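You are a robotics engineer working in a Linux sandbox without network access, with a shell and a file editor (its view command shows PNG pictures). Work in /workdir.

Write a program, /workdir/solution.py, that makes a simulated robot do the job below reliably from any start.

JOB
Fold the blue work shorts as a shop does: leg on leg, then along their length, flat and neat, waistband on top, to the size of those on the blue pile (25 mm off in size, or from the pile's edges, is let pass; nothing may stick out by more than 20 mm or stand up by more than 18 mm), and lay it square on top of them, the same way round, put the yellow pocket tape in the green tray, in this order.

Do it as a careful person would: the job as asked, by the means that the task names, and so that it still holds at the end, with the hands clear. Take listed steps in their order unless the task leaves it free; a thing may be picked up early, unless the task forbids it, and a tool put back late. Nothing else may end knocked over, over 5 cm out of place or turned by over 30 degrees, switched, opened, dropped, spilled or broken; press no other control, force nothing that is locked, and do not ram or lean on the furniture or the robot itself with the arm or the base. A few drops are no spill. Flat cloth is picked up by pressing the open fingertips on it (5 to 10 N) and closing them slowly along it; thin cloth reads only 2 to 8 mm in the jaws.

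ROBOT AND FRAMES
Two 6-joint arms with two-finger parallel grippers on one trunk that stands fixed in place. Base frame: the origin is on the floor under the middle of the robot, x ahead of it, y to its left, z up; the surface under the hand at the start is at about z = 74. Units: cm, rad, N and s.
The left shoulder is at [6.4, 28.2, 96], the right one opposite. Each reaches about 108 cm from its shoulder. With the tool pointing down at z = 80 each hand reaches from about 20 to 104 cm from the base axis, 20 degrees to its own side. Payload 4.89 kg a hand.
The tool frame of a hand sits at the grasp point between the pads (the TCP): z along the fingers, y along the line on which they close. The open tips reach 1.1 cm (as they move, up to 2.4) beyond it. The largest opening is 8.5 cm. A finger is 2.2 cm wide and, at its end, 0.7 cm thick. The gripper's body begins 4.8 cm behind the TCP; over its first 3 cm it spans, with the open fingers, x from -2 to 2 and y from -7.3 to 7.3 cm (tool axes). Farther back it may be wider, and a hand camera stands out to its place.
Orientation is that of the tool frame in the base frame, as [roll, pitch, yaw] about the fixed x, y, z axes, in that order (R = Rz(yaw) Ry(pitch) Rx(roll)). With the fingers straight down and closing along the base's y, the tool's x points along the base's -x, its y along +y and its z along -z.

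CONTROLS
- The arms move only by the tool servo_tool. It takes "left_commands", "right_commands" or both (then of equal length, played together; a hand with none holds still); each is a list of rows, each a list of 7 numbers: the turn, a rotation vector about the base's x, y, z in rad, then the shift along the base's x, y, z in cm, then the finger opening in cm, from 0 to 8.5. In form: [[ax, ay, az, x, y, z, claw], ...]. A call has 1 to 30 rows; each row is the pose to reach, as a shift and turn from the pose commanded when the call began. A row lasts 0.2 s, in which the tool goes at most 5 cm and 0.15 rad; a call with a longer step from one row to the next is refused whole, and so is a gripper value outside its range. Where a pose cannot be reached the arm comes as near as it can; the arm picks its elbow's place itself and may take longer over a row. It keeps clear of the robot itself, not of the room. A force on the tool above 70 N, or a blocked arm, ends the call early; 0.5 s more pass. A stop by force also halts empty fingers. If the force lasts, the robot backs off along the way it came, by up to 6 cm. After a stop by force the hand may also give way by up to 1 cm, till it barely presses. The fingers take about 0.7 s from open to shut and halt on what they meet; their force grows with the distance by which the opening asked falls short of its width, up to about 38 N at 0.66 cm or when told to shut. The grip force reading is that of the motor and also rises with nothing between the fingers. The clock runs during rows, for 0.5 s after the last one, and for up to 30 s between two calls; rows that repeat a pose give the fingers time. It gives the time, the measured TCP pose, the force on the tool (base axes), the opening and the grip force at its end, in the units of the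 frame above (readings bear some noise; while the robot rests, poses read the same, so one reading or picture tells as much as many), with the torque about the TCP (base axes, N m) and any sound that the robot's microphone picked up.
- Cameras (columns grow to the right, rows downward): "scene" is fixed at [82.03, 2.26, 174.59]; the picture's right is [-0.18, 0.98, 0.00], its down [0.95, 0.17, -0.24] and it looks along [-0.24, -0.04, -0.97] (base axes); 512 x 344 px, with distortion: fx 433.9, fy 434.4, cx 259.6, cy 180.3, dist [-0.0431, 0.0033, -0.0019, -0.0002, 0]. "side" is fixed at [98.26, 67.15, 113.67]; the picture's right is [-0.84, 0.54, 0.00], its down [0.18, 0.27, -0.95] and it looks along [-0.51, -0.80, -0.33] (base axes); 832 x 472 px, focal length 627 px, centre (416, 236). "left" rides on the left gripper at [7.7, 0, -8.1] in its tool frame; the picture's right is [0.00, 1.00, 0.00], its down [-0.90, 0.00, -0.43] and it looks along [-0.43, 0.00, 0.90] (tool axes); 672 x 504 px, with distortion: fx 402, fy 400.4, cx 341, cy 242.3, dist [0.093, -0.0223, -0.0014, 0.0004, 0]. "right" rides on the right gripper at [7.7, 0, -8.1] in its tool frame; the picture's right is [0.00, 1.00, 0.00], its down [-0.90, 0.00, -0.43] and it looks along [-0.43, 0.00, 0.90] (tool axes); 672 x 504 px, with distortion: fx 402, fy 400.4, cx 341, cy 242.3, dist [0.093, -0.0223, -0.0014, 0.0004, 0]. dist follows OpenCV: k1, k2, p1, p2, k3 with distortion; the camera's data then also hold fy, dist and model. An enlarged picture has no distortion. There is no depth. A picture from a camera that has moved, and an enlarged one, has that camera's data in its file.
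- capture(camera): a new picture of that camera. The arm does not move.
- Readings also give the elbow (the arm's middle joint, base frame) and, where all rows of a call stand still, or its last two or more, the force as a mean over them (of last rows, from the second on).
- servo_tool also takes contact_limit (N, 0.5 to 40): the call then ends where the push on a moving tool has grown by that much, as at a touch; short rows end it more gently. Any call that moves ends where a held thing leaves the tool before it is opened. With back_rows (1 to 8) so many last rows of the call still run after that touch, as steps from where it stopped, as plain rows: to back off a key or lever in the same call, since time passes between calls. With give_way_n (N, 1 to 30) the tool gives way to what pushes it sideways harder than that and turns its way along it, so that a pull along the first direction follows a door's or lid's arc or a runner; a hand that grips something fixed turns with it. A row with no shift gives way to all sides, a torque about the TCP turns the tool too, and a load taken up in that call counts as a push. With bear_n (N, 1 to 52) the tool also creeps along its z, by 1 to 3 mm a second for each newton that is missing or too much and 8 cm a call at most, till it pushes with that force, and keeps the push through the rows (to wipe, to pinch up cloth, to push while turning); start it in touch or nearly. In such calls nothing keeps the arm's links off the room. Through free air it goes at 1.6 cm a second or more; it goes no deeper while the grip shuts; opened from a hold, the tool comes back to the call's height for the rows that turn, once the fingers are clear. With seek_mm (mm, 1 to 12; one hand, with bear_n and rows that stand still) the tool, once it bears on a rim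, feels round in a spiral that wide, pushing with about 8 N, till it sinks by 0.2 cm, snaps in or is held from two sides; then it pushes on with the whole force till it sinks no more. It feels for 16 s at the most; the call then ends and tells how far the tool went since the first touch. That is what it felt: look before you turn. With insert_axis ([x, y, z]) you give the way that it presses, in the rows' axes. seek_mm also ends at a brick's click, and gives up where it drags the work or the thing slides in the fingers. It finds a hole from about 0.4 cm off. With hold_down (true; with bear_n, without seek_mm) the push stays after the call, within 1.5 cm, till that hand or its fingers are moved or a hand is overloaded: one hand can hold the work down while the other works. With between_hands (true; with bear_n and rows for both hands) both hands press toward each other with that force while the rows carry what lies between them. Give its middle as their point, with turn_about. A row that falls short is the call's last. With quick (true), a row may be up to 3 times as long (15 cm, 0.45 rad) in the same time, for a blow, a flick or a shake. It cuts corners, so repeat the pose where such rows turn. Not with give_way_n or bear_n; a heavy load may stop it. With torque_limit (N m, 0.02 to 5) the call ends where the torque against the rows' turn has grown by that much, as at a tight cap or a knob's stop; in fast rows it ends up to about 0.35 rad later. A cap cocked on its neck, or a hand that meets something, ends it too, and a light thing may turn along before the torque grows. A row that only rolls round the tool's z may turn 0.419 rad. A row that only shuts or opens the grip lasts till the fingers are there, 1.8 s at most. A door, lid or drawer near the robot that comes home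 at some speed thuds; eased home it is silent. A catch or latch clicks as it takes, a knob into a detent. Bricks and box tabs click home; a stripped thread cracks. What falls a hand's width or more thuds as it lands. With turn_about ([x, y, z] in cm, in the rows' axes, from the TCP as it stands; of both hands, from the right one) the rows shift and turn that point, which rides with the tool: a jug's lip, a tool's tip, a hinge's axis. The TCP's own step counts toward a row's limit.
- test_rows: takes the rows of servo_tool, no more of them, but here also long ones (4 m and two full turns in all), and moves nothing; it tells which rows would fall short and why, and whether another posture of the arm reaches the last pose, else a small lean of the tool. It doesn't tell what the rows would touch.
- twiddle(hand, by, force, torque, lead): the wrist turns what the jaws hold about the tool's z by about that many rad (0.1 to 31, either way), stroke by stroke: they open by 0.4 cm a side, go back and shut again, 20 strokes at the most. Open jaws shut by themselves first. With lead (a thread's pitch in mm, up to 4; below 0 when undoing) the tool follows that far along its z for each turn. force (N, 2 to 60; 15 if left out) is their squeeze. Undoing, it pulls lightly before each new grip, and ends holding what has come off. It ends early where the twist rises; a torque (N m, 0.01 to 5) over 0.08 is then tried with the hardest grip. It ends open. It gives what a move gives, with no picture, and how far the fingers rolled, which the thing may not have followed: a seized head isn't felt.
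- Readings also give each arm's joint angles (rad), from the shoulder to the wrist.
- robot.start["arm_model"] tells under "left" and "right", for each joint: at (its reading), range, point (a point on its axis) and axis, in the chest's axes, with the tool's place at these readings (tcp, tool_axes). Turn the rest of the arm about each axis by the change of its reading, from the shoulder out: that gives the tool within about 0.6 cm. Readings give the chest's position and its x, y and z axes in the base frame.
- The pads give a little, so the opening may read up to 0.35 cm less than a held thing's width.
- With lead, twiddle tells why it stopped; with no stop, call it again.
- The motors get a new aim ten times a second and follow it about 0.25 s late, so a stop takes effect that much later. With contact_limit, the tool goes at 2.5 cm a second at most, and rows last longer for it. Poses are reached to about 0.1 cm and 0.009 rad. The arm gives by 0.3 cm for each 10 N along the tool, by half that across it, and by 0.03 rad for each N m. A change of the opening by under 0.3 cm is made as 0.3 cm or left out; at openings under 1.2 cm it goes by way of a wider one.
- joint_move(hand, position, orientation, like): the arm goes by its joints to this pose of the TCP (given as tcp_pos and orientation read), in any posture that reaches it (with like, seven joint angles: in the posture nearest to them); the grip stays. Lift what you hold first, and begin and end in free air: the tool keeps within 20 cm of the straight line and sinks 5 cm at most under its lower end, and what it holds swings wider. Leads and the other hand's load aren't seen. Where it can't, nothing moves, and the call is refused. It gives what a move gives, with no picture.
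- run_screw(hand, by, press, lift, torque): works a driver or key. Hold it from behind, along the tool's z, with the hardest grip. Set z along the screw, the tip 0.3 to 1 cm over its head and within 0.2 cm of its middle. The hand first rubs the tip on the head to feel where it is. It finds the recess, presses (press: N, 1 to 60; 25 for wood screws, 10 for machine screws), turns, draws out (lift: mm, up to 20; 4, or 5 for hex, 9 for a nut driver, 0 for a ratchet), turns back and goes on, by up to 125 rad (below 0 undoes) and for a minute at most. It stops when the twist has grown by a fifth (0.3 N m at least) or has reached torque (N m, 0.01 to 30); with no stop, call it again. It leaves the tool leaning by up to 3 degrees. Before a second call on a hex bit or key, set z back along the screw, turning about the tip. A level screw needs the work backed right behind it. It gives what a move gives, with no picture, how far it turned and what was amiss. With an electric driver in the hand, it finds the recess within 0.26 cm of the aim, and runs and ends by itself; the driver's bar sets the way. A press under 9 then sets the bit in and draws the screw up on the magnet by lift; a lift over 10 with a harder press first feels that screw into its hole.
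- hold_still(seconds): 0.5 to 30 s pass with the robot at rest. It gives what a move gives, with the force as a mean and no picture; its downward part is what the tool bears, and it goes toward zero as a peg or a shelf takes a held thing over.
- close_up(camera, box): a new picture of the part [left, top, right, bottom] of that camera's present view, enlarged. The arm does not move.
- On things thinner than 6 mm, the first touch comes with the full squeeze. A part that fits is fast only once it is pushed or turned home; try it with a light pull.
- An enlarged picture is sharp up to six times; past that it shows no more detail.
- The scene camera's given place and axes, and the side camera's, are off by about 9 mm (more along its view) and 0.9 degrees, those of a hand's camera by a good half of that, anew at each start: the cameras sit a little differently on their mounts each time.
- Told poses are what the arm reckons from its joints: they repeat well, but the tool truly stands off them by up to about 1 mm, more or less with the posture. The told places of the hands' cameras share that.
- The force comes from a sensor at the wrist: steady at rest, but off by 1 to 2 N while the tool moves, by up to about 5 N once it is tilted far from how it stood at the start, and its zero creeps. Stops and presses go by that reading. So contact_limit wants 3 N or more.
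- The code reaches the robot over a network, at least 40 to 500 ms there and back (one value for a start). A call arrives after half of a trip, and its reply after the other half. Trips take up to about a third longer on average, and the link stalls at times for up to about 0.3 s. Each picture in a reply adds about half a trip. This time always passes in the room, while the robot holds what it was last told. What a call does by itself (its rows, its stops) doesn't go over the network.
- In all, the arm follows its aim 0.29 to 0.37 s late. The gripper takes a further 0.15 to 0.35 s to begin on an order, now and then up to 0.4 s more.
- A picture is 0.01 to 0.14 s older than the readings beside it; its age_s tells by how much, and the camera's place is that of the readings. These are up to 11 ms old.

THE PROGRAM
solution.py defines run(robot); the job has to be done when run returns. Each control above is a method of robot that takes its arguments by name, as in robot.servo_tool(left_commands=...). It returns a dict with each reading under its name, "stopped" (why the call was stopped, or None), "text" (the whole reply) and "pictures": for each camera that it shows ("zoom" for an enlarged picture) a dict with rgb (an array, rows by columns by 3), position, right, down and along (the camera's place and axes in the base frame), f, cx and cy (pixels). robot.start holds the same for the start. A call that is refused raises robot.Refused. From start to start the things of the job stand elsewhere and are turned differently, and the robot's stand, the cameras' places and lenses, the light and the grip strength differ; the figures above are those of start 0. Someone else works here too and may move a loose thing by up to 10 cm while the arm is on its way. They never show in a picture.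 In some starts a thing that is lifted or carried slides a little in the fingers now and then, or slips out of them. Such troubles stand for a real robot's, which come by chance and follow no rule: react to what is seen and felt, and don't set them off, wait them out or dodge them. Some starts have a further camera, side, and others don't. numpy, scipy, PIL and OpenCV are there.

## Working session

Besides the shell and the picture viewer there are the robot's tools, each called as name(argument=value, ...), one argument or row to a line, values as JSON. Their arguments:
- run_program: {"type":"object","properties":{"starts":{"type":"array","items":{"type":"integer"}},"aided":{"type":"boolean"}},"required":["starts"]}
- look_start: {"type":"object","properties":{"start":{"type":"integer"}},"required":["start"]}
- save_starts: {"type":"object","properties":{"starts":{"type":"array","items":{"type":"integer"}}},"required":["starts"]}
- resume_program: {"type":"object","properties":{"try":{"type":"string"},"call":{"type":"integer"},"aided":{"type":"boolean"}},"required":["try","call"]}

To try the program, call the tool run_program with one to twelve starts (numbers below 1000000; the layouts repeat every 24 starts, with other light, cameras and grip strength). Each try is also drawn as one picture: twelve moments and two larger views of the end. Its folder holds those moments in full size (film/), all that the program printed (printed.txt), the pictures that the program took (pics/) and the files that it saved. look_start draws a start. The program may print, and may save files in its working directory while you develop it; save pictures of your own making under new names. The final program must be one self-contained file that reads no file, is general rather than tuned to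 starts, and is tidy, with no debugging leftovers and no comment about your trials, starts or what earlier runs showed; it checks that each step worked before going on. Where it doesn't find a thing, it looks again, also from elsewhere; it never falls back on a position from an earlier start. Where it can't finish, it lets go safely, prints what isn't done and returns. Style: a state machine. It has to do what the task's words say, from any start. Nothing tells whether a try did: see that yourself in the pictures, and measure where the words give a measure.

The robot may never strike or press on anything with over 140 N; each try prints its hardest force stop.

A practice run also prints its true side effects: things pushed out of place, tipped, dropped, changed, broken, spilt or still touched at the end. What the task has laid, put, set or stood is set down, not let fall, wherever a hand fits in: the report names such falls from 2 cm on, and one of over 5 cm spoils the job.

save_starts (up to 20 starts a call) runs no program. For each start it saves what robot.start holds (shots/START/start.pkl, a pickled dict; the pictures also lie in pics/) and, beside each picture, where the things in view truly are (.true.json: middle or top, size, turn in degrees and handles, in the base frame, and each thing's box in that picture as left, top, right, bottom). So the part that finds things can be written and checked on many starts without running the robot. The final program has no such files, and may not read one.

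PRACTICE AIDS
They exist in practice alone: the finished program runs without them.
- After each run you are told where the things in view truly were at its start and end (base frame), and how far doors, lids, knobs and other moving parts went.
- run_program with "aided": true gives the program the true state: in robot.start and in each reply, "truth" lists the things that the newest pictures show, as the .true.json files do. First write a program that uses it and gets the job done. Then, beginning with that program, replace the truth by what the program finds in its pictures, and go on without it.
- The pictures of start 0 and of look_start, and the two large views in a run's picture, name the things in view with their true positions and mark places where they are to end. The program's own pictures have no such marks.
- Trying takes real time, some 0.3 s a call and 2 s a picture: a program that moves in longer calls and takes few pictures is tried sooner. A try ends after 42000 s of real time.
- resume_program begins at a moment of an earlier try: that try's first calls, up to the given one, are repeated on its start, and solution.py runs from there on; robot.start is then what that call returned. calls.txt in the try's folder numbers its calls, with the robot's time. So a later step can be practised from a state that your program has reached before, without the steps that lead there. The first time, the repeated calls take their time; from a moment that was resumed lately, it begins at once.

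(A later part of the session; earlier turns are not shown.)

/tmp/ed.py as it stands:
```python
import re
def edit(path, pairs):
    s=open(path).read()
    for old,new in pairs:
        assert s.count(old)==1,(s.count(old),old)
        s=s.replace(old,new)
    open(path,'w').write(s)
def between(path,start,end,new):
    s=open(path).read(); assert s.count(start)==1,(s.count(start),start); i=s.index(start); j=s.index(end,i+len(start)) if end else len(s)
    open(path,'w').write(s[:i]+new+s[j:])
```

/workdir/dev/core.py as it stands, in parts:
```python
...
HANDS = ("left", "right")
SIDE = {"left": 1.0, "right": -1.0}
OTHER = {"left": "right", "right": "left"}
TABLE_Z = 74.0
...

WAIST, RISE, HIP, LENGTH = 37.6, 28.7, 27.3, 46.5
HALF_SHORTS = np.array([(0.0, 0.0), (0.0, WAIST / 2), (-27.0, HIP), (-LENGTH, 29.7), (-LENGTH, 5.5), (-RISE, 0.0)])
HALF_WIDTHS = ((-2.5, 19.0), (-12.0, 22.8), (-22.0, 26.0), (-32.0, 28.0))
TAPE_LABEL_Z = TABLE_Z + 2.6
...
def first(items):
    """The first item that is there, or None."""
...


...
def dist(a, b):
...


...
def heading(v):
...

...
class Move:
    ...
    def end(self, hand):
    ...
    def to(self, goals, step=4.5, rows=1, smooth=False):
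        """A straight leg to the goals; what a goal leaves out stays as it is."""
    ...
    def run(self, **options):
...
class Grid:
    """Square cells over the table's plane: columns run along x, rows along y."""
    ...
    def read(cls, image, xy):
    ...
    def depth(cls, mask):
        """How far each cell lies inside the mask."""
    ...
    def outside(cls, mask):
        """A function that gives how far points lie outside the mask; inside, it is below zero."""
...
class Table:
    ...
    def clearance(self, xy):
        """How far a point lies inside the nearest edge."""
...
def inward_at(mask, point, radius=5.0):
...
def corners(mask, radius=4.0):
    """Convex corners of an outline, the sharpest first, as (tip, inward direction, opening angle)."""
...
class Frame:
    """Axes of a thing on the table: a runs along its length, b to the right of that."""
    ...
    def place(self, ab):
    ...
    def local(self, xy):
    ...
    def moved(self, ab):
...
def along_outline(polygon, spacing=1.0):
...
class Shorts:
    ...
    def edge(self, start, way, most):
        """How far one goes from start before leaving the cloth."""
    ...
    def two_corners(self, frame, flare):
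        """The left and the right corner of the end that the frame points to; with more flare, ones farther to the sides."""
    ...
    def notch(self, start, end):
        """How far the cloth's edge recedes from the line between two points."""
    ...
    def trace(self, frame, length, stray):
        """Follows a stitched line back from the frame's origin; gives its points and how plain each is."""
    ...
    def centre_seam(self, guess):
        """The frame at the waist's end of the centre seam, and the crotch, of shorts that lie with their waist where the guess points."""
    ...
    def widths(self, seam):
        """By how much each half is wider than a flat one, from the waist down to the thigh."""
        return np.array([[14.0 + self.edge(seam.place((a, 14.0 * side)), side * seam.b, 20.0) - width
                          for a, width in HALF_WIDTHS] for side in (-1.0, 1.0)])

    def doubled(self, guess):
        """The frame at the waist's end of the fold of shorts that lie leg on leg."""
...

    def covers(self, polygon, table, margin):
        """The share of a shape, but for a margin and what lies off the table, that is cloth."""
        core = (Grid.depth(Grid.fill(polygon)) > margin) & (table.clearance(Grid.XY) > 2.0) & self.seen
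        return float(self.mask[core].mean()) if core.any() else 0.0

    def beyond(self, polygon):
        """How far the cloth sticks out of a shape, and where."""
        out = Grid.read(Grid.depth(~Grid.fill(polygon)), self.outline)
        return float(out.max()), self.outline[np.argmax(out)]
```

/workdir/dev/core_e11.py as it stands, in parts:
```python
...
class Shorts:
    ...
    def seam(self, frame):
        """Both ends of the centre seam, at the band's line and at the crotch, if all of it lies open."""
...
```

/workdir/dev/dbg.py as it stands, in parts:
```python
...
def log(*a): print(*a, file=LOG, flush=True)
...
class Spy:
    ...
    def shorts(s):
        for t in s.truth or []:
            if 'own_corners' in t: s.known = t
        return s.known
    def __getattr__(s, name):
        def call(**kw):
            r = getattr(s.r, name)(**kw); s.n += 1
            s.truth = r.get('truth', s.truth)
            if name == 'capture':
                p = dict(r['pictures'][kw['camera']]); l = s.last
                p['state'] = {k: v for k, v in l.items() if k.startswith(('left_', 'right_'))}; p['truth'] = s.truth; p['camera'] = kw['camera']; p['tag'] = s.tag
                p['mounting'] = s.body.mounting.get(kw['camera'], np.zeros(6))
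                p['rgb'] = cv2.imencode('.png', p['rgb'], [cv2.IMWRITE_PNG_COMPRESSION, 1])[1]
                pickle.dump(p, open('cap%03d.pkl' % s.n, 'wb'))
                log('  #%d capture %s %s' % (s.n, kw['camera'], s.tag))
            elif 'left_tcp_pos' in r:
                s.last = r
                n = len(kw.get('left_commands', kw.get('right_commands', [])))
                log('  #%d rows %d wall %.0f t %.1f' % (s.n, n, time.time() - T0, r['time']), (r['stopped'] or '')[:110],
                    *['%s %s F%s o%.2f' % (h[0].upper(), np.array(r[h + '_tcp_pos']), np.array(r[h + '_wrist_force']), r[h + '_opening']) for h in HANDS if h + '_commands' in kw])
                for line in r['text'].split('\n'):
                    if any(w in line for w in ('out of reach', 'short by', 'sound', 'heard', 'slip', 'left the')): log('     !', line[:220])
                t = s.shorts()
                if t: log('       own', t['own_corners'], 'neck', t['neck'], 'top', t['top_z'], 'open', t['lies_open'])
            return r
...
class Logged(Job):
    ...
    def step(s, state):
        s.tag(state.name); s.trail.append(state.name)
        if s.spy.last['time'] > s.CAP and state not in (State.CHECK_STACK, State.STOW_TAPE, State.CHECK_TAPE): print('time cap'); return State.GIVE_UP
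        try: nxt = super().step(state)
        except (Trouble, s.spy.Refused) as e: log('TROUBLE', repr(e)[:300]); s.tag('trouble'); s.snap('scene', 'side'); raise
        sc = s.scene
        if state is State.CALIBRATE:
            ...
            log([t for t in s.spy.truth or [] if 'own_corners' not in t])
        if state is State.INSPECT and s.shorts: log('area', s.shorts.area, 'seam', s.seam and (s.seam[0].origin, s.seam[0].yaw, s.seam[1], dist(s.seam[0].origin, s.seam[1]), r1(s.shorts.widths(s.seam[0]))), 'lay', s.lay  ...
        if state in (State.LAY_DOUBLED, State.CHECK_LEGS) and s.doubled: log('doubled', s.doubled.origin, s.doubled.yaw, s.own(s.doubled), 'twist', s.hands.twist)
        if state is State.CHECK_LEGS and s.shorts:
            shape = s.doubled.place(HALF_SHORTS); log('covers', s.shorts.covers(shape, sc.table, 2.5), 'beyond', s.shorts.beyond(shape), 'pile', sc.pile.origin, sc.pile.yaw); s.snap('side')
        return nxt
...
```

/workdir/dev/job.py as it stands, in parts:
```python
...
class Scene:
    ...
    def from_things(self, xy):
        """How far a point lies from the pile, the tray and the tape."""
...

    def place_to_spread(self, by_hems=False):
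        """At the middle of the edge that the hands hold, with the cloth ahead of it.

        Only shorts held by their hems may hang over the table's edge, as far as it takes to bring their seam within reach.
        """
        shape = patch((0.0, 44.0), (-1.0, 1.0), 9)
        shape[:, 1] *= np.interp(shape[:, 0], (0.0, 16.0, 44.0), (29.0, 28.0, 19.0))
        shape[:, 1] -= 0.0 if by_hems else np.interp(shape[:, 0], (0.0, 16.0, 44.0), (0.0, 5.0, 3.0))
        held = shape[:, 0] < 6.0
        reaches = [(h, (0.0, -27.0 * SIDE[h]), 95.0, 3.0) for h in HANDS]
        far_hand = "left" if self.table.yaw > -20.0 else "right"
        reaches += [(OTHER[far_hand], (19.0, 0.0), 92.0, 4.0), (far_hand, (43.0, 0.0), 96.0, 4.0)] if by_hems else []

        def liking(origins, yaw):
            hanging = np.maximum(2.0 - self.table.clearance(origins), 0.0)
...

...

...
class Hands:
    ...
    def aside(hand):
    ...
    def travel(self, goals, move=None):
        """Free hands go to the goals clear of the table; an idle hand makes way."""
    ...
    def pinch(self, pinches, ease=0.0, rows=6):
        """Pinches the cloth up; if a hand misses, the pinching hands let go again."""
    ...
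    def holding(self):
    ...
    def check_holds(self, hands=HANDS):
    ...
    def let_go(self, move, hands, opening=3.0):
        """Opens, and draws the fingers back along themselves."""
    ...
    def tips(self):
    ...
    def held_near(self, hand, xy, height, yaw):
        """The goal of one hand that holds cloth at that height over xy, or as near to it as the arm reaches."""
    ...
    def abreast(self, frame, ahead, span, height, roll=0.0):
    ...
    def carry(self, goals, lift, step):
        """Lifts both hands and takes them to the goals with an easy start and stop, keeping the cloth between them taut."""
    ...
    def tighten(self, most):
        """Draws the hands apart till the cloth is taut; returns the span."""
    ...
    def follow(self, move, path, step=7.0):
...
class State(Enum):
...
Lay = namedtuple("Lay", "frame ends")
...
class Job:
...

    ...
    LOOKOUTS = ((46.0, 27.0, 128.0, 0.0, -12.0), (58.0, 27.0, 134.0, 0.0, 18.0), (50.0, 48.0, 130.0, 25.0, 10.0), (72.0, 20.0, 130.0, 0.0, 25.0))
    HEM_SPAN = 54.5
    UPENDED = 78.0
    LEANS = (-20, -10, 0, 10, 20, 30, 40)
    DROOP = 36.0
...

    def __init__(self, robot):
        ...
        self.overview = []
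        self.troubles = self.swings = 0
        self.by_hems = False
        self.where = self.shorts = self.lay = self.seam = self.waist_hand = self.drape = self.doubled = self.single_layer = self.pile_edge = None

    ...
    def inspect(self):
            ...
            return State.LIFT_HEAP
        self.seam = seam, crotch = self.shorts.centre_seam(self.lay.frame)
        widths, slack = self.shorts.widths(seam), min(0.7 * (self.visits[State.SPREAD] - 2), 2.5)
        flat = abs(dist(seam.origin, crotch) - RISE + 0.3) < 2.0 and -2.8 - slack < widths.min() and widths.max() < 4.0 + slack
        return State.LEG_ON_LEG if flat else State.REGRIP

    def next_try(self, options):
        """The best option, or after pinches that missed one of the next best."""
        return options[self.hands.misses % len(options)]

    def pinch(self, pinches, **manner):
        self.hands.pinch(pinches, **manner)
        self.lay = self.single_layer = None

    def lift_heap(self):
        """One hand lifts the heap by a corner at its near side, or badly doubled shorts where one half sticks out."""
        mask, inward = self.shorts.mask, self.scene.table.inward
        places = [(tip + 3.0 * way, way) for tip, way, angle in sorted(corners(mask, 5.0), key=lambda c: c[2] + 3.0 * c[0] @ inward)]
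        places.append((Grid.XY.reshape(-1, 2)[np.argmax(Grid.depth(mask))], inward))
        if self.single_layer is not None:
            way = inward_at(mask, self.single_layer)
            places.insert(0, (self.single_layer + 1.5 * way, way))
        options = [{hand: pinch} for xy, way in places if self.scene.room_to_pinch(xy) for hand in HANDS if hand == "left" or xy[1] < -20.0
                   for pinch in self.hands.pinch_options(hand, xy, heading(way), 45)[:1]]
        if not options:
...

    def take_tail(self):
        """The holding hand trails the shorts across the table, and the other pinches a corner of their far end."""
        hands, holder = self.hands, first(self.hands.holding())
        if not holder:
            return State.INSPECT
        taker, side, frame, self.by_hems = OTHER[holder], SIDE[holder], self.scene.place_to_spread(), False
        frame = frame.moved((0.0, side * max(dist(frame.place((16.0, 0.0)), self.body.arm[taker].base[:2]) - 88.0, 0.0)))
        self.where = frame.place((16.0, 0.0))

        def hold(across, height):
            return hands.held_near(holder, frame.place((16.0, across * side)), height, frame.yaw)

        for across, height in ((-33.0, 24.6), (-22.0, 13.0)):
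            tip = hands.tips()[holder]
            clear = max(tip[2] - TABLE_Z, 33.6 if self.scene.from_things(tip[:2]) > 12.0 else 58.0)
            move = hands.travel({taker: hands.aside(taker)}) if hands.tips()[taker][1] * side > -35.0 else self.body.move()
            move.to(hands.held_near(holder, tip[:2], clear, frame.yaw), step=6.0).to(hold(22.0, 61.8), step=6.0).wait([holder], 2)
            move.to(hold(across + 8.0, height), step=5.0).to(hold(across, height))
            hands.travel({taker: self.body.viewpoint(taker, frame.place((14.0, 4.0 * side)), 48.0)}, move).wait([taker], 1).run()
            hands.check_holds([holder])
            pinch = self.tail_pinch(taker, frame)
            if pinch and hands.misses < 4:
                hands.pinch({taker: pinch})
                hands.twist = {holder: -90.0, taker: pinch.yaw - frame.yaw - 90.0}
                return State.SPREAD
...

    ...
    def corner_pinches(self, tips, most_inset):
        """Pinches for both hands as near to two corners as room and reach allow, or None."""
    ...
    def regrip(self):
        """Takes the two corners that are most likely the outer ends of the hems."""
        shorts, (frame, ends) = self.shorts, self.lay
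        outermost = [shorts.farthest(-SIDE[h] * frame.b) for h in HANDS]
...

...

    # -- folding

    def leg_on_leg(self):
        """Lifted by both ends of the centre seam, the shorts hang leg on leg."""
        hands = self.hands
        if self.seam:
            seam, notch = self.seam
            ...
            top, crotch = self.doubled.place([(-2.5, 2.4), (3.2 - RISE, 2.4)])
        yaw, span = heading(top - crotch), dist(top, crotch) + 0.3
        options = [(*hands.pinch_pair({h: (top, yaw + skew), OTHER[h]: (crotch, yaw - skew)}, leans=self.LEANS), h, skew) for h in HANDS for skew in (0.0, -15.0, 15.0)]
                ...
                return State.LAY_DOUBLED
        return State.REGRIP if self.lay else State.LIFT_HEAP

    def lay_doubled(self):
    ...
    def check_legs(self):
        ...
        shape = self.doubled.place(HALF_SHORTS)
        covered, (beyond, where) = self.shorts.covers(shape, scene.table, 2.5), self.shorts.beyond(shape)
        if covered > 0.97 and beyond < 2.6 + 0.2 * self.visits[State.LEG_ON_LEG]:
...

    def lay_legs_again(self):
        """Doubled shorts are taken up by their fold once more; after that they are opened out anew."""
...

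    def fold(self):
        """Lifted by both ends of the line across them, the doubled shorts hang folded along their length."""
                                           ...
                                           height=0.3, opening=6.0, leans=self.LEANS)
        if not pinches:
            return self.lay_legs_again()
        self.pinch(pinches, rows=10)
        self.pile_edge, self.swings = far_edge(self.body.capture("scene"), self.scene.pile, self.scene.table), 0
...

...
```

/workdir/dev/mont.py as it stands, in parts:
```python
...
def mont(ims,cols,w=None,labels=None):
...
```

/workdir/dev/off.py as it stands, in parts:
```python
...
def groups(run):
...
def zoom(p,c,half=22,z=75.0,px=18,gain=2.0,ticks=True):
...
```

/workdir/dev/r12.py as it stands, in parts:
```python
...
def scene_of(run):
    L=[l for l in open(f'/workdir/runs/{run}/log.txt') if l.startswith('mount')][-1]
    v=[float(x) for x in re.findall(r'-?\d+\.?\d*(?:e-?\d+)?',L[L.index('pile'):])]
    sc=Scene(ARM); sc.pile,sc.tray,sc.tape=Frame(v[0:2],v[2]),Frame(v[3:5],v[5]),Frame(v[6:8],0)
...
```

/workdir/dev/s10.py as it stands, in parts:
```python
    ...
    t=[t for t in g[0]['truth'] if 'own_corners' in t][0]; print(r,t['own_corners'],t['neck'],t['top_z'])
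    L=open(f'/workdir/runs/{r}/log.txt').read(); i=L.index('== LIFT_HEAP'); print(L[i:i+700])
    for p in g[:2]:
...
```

View /tmp/a.png

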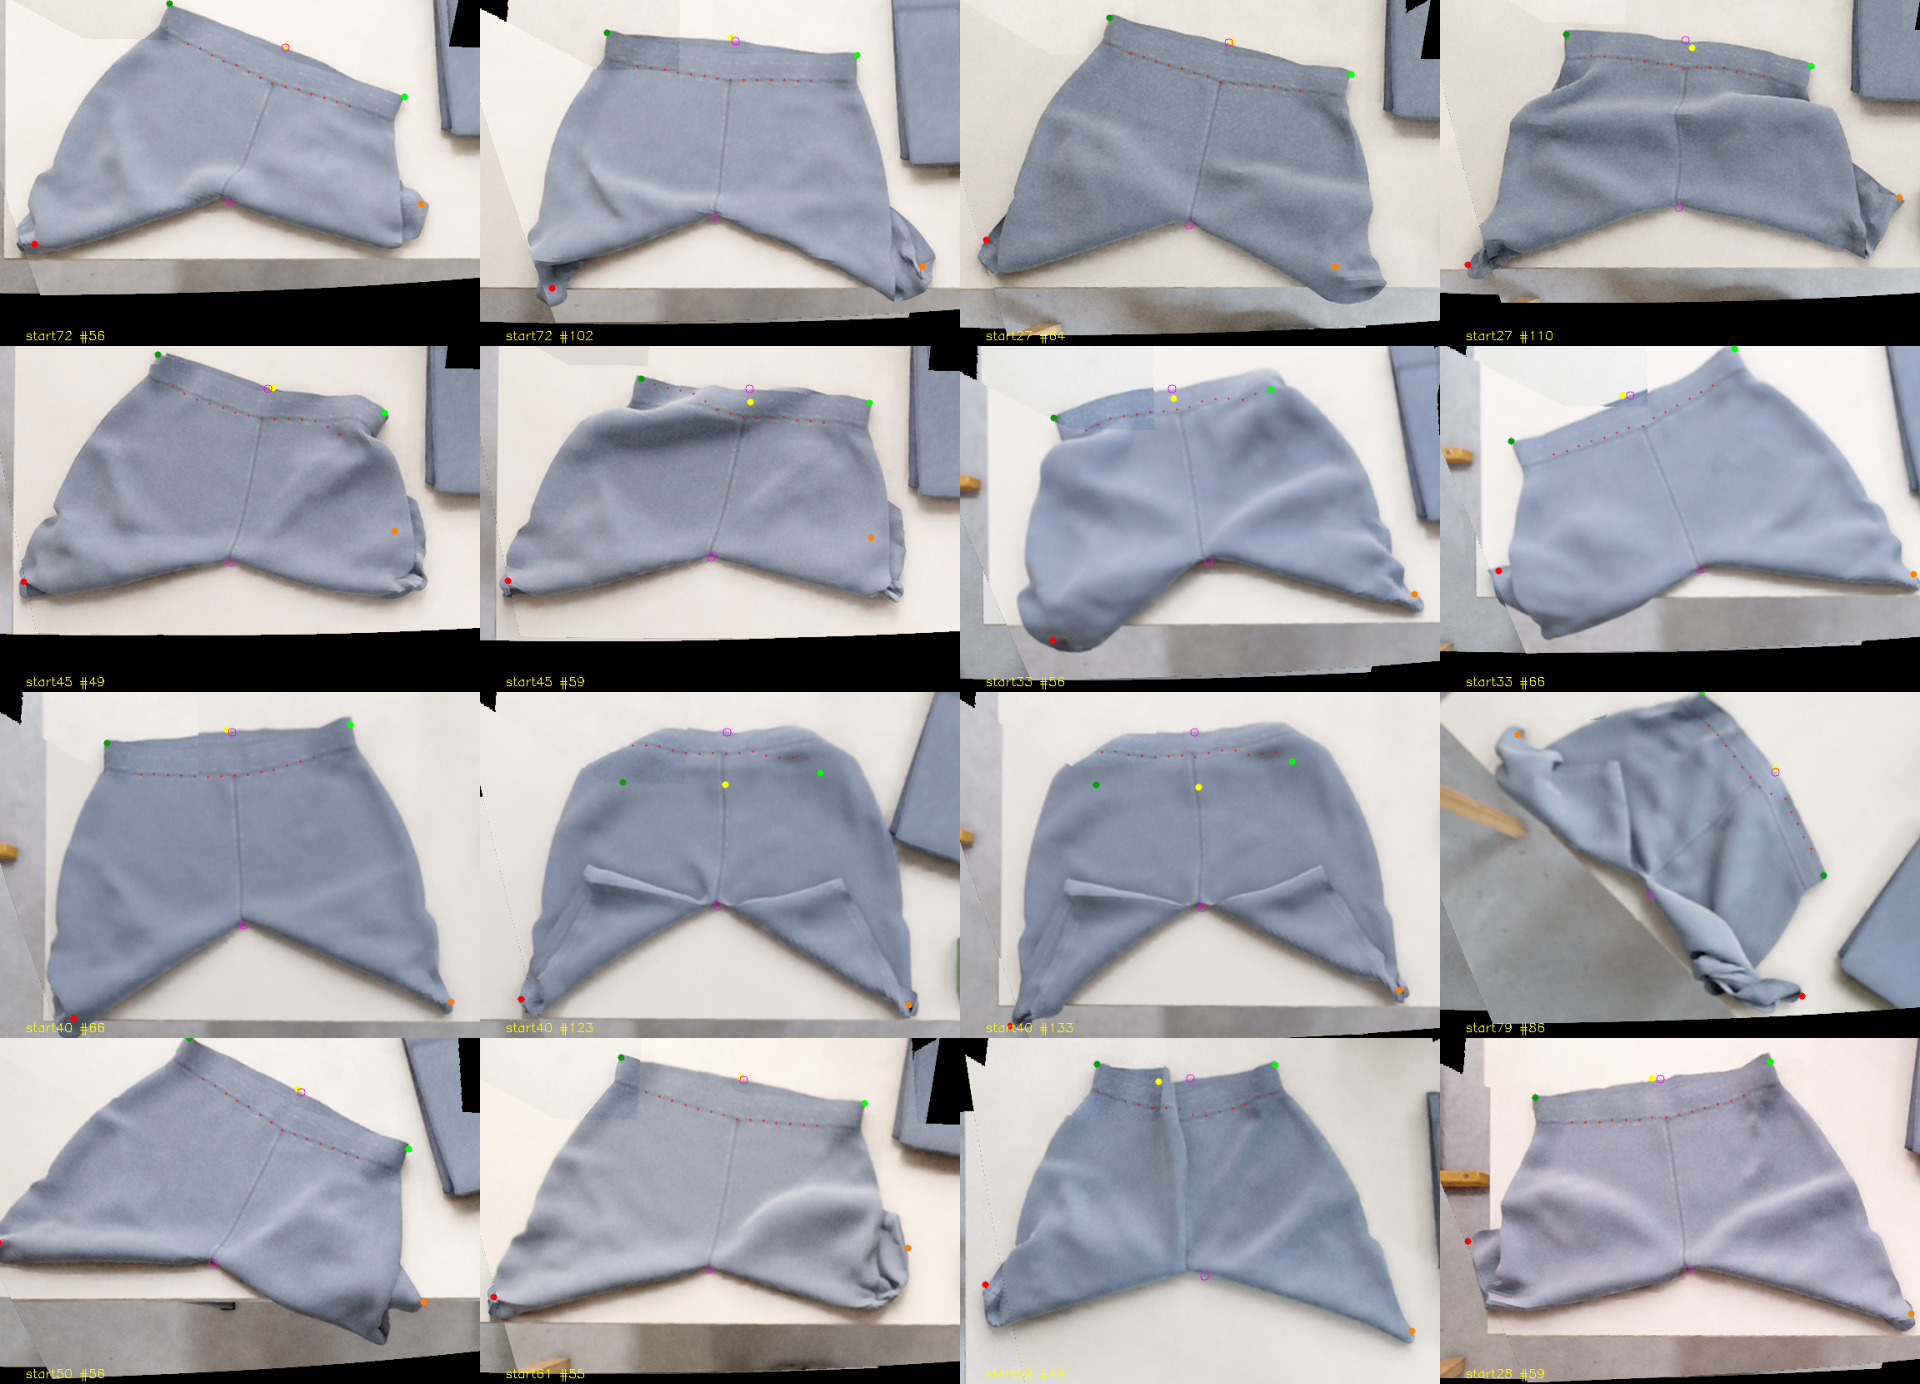

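```bash
cd /workdir/dev; cat > /tmp/e1.py <<'E'
exec(open('/tmp/ed.py').read())
edit('core.py',[
("HALF_WIDTHS = ((-2.5, 19.0), (-12.0, 22.8), (-22.0, 26.0), (-32.0, 28.0))","HALF_WIDTHS = ((-2.0, 18.9), (-12.0, 22.8), (-21.0, 25.0))"),
("WAIST, RISE, HIP, LENGTH = 37.6, 28.7, 27.3, 46.5","WAIST, BAND, RISE, HIP, LENGTH = 37.6, 5.3, 28.7, 27.3, 46.5"),
('''from the waist down to the thigh."""
        return np.array([[14.0 + self.edge(seam.place((a, 14.0 * side)), side * seam.b, 20.0) - width
                          for a, width in HALF_WIDTHS] for side in (-1.0, 1.0)])
''','''from the waist down to the hip."""
        return np.array([[8.0 + self.edge(seam.place((a, 8.0 * side)), side * seam.b, 26.0) - width
                          for a, width in HALF_WIDTHS] for side in (-1.0, 1.0)])

    def band(self, seam):
        """How much of the waistband's depth shows; less than all where it is tucked under."""
        points, plain = self.trace(Frame(seam.place((-4.5, -14.0)), seam.yaw + 90.0), 28.0, 3.5)
        return float(-np.median(seam.local(points)[:, 0])) if plain.mean() > 0.5 else BAND
'''),
])
between('core.py','    def covers(','    def beyond(','''    def lacks(self, polygon, table):
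        """How far the cloth falls short of a shape's outline, where that lies on the table."""
        rim = along_outline(polygon)
        rim = rim[(table.clearance(rim) > 1.5) & Grid.read(self.seen, rim)]
        return float(self.outside(rim).max()) if len(rim) else np.inf

''')
edit('job.py',[
('''    def place_to_spread(self, by_hems=False):''','''    def place_to_spread(self, even=False, by_hems=False):'''),
('''        Only shorts held by their hems may hang over the table's edge, as far as it takes to bring their seam within reach.
''','''        Shorts that hang evenly are laid with their seam within reach; only when held by the hems may they overhang for that.
'''),
("0.0 if by_hems else np.interp","0.0 if even else np.interp"),
("(far_hand, (43.0, 0.0), 96.0, 4.0)] if by_hems else []","(far_hand, (43.0, 0.0), 96.0, 4.0)] if even else []"),
("    HEM_SPAN = 54.5\n    UPENDED = 78.0\n","    SHORT_TAIL, LONG_TAIL = 51.0, 66.0\n    HEM_SPAN = 58.0\n    SHAKE_OUT = ((-28.5, 50.5), (-19.0, 50.5), (-9.5, 50.5), (0.0, 50.5), (-5.0, 43.5), (-10.0, 32.5), (-15.0, 21.5))\n    UPENDED = 58.0\n"),
("        self.troubles = self.swings = 0\n        self.by_hems = False\n","        self.troubles = self.regrips = self.swings = 0\n        self.by_hems, self.tail = False, self.SHORT_TAIL\n"),
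("self.doubled = self.single_layer = self.pile_edge","self.doubled = self.handle = self.pile_edge"),
("        self.lay = self.single_layer = None\n","        self.lay = self.handle = None\n"),
])
between('job.py','        self.seam = seam, crotch = self.shorts.centre_seam','    def next_try','''        self.seam = seam, crotch = self.shorts.centre_seam(self.lay.frame)
        widths, slack = self.shorts.widths(seam), min(0.15 * (self.visits[State.SPREAD] - 2), 0.8)
        if (abs(dist(seam.origin, crotch) - RISE) < 2.3 + slack and self.shorts.band(seam) > BAND - 1.0 - slack
                and -2.0 - 2.0 * slack < widths.min() and widths.max() < 4.5 + 2.0 * slack):
            return State.LEG_ON_LEG
        return State.REGRIP

''')
between('job.py','    def lift_heap(','        options = [{hand: pinch} for xy','''    def lift_heap(self):
        """One hand lifts the shorts by the handle that an earlier step found, or else by a corner at their near side."""
        mask, inward = self.shorts.mask, self.scene.table.inward
        places = [(tip + 3.0 * way, way) for tip, way, angle in sorted(corners(mask, 5.0), key=lambda c: c[2] + 3.0 * c[0] @ inward)]
        places.append((Grid.XY.reshape(-1, 2)[np.argmax(Grid.depth(mask))], inward))
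        if self.handle is not None:
            way = inward_at(mask, self.handle)
            places[:0] = [(self.handle + inset * way, way) for inset in (2.0, 4.0, 6.0)]
        self.tail = self.LONG_TAIL if self.shorts.area > 900.0 else self.SHORT_TAIL
''')
between('job.py','    def take_tail(','            hands.travel({taker: self.body.viewpoint','''    def take_tail(self):
        """The holding hand trails the shorts across the table, and the other pinches a corner of their far end.

        The hand sinks slowly while the end touches down, so that the end does not tuck under.
        """
        hands, table, holder = self.hands, self.scene.table, first(self.hands.holding())
        if not holder:
            return State.INSPECT
        taker, side, frame = OTHER[holder], SIDE[holder], self.scene.place_to_spread()
        frame = frame.moved((0.0, side * max(dist(frame.place((16.0, 0.0)), self.body.arm[taker].base[:2]) - 88.0, 0.0)))
        self.where, self.by_hems, self.regrips = frame.place((16.0, 0.0)), False, 0
        farthest = first(across for across in np.arange(4.0 - 0.73 * self.tail, -33.0) if table.clearance(frame.place((16.0, across * side))) > 2.0) or -33.0

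        def hold(across, height):
            return hands.held_near(holder, frame.place((16.0, across * side)), height, frame.yaw)

        for across, height in ((farthest, 0.48 * self.tail), (-22.0, 13.0)):
            tip = hands.tips()[holder]
            clear = max(tip[2] - TABLE_Z, 33.6 if self.scene.from_things(tip[:2]) > 12.0 else 58.0)
            move = hands.travel({taker: hands.aside(taker)}) if hands.tips()[taker][1] * side > -35.0 else self.body.move()
            move.to(hands.held_near(holder, tip[:2], clear, frame.yaw), step=6.0).to(hold(22.0, min(self.tail + 10.0, 72.0)), step=6.0)
            move.to(hold(22.0, self.tail + 3.5), rows=3).to(hold(-5.0, self.tail - 5.0), step=7.5)
            move.to(hold(across + 7.0, height + 2.0), step=6.0).to(hold(across, height))
''')
between('job.py','        shorts, (frame, ends) = self.shorts, self.lay','    # -- folding','''        shorts, (frame, ends), (_, crotch) = self.shorts, self.lay, self.seam
        outermost = [shorts.farthest(-SIDE[h] * frame.b) for h in HANDS]
        apex = shorts.farthest(frame.a)
        pairs = [[apex, corner] for corner in sorted(outermost, key=lambda corner: -dist(corner, apex))]
        self.by_hems = dist(*ends) > WAIST + 3.0 and shorts.notch(*ends) > 2.3
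        if dist(*ends) < WAIST + 3.0:
            pairs.insert(0, shorts.two_corners(frame, 0.8))
        elif self.by_hems:
            pairs.insert(0, outermost)
        pinches = first(self.corner_pinches(pair, 10.0) for pair in pairs if dist(*pair) > 25.0)
        if not pinches or self.regrips >= 2:
            self.handle = max(outermost, key=lambda corner: dist(corner, crotch)) if self.by_hems else apex
            return State.LIFT_HEAP
        self.pinch(pinches, ease=1.0)
        self.regrips, self.tail = self.regrips + 1, self.LONG_TAIL
        return State.SPREAD

    def spread(self):
        """Both hands open the shorts to their natural width, shake them out and draw them back onto the table."""
        hands, frame = self.hands, self.scene.place_to_spread(self.tail == self.LONG_TAIL, self.by_hems)
        (back, height), self.where = self.SHAKE_OUT[0], frame.place((19.0, 0.0))
        reach = first(ahead for ahead in np.arange(46.0, 20.0, -1.0) if hands.abreast(frame, ahead + 3.0, self.HEM_SPAN, height)) or 20.0
        hands.carry(hands.abreast(frame, reach + back, min(hands.span(), self.HEM_SPAN - 4.0), height, 25.0), 10.0, 8.0).run()
        span = hands.tighten(self.HEM_SPAN + 1.5) - 1.5
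        stages = [(reach + ahead, level, 25.0) for ahead, level in self.SHAKE_OUT[1:]]
        stages += [*np.linspace(stages[-1], (3.0, 3.1, 0.0), 8)[1:], (1.5, 2.0, 0.0), (0.0, 1.2, 0.0)]
        hands.follow(self.body.move(), list(filter(None, (hands.abreast(frame, ahead, span, level, roll) for ahead, level, roll in stages))), 14.5).run()
        hands.check_holds()
        overhang = max(1.0 - self.scene.table.clearance(frame.origin), 0.0)
        self.lay = Lay(frame, [tip[:2] + overhang * frame.a for tip in hands.tips().values()])
        hands.let_go(self.body.move(), HANDS, 4.0)
        return State.INSPECT

''')
between('job.py','''        hands = self.hands
        if self.seam:''','        yaw, span = heading(top - crotch)','''        hands, (seam, notch) = self.hands, self.seam
        top, crotch = seam.place([(-1.7, self.SEAM_SHIFT), (3.2 - dist(seam.origin, notch), self.SEAM_SHIFT)])
''')
edit('job.py',[("        return State.REGRIP if self.lay else State.LIFT_HEAP\n","        return State.REGRIP\n"),
("        if not pinches:\n            return self.lay_legs_again()\n","        if not pinches:\n            return State.INSPECT\n")])
between('job.py','        covered, (beyond, where)','    def fold(','''        lacking, (beyond, where) = self.shorts.lacks(shape, scene.table), self.shorts.beyond(shape)
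        if max(lacking, beyond) < 3.4 + 0.4 * self.visits[State.LAY_DOUBLED]:
            return State.FOLD
        self.handle = where if beyond > 2.5 else None
        return State.INSPECT

''')
E
python3 /tmp/e1.py; sed -i "s/'covers', s.shorts.covers(shape, sc.table, 2.5)/'lacks', s.shorts.lacks(shape, sc.table)/; s/r1(s.shorts.widths(s.seam\[0\]))), 'lay'/r1(s.shorts.widths(s.seam[0])), 'band', s.shorts.band(s.seam[0])), 'lay'/" dbg.py
cat > s12.py <<'E'
"""doubled states"""
from r12 import *
ims=[]
for r in sys.argv[1].split(','):
    sc=scene_of(r); L=open(f'/workdir/runs/{r}/log.txt').read()
    for g in groups(r):
        if g[0]['tag']!='CHECK_LEGS' or g[0]['camera']!='left': continue
        line=[l for l in L[:L.index('#%d capture'%g[0]['n'])].split('\n') if l.startswith('doubled')][-1]
        v=[float(x) for x in re.findall(r'-?\d+\.?\d*',line)[:3]]; sh=sc.shorts(g[:1])
        if not sh: continue
        f=sh.doubled(Frame(v[:2],v[2])); shape=f.place(HALF_SHORTS); t=[t for t in g[0]['truth'] if 'own_corners' in t]
        print(r[4:],g[0]['n'],'lacks %.1f beyond %.1f'%(sh.lacks(shape,sc.table),sh.beyond(shape)[0]),*([f.local(np.array(q[:2])) for q in t[0]['own_corners'][::-1]]+[t[0]['top_z']] if t else []))
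        m=f.place((-23,14)); k=8; im=zoom(g[:1],m,(31,24),74.7,k,2.5,False); px=lambda p:(int((m[1]+24-p[1])*k),int((m[0]+31-p[0])*k))
        cv2.polylines(im,[np.array([px(p) for p in shape])],True,(0,0,255),1)
        cv2.putText(im,'%s #%d'%(r[4:],g[0]['n']),(30,im.shape[0]-8),0,0.5,(0,0,255),1); ims.append(im)
cv2.imwrite('/tmp/a.png',mont(ims,5,384))
E
python3 s12.py 016_start40,015_start48,015_start50,015_start59,015_start61,015_start73
```

```text
start40 84 lacks 3.0 beyond 2.8 [ 0.5 17.4] [-0.2 16.5] [-45.3  30.6] [-45.7  31.8] 78.1
start40 103 lacks 4.1 beyond 6.1 [ 0.7 16.7] [ 0.6 13.5] [-43.6  31.9] [-43.6  35.3] 77.9
start40 151 lacks 4.5 beyond 1.8 [-8.7 14.2] [-9.3 11.7] [-41.4  28.6] [-42.9  30.2] 78.9
start50 77 lacks 2.2 beyond 1.3 [-1.  20.2] [-0.6 17.5] [-36.6  25. ] [-31.8  24.9] 77.0
start73 163 lacks 2.0 beyond 3.0 [ 0.8 16.6] [ 0.4 16.6] [-46.1  29.4] [-44.9  32.3] 78.0
start73 174 lacks 4.3 beyond 7.6 [ 1.4 15.5] [ 0.7 14.4] [-43.9  32.3] [-41.5  36.6] 77.9
```

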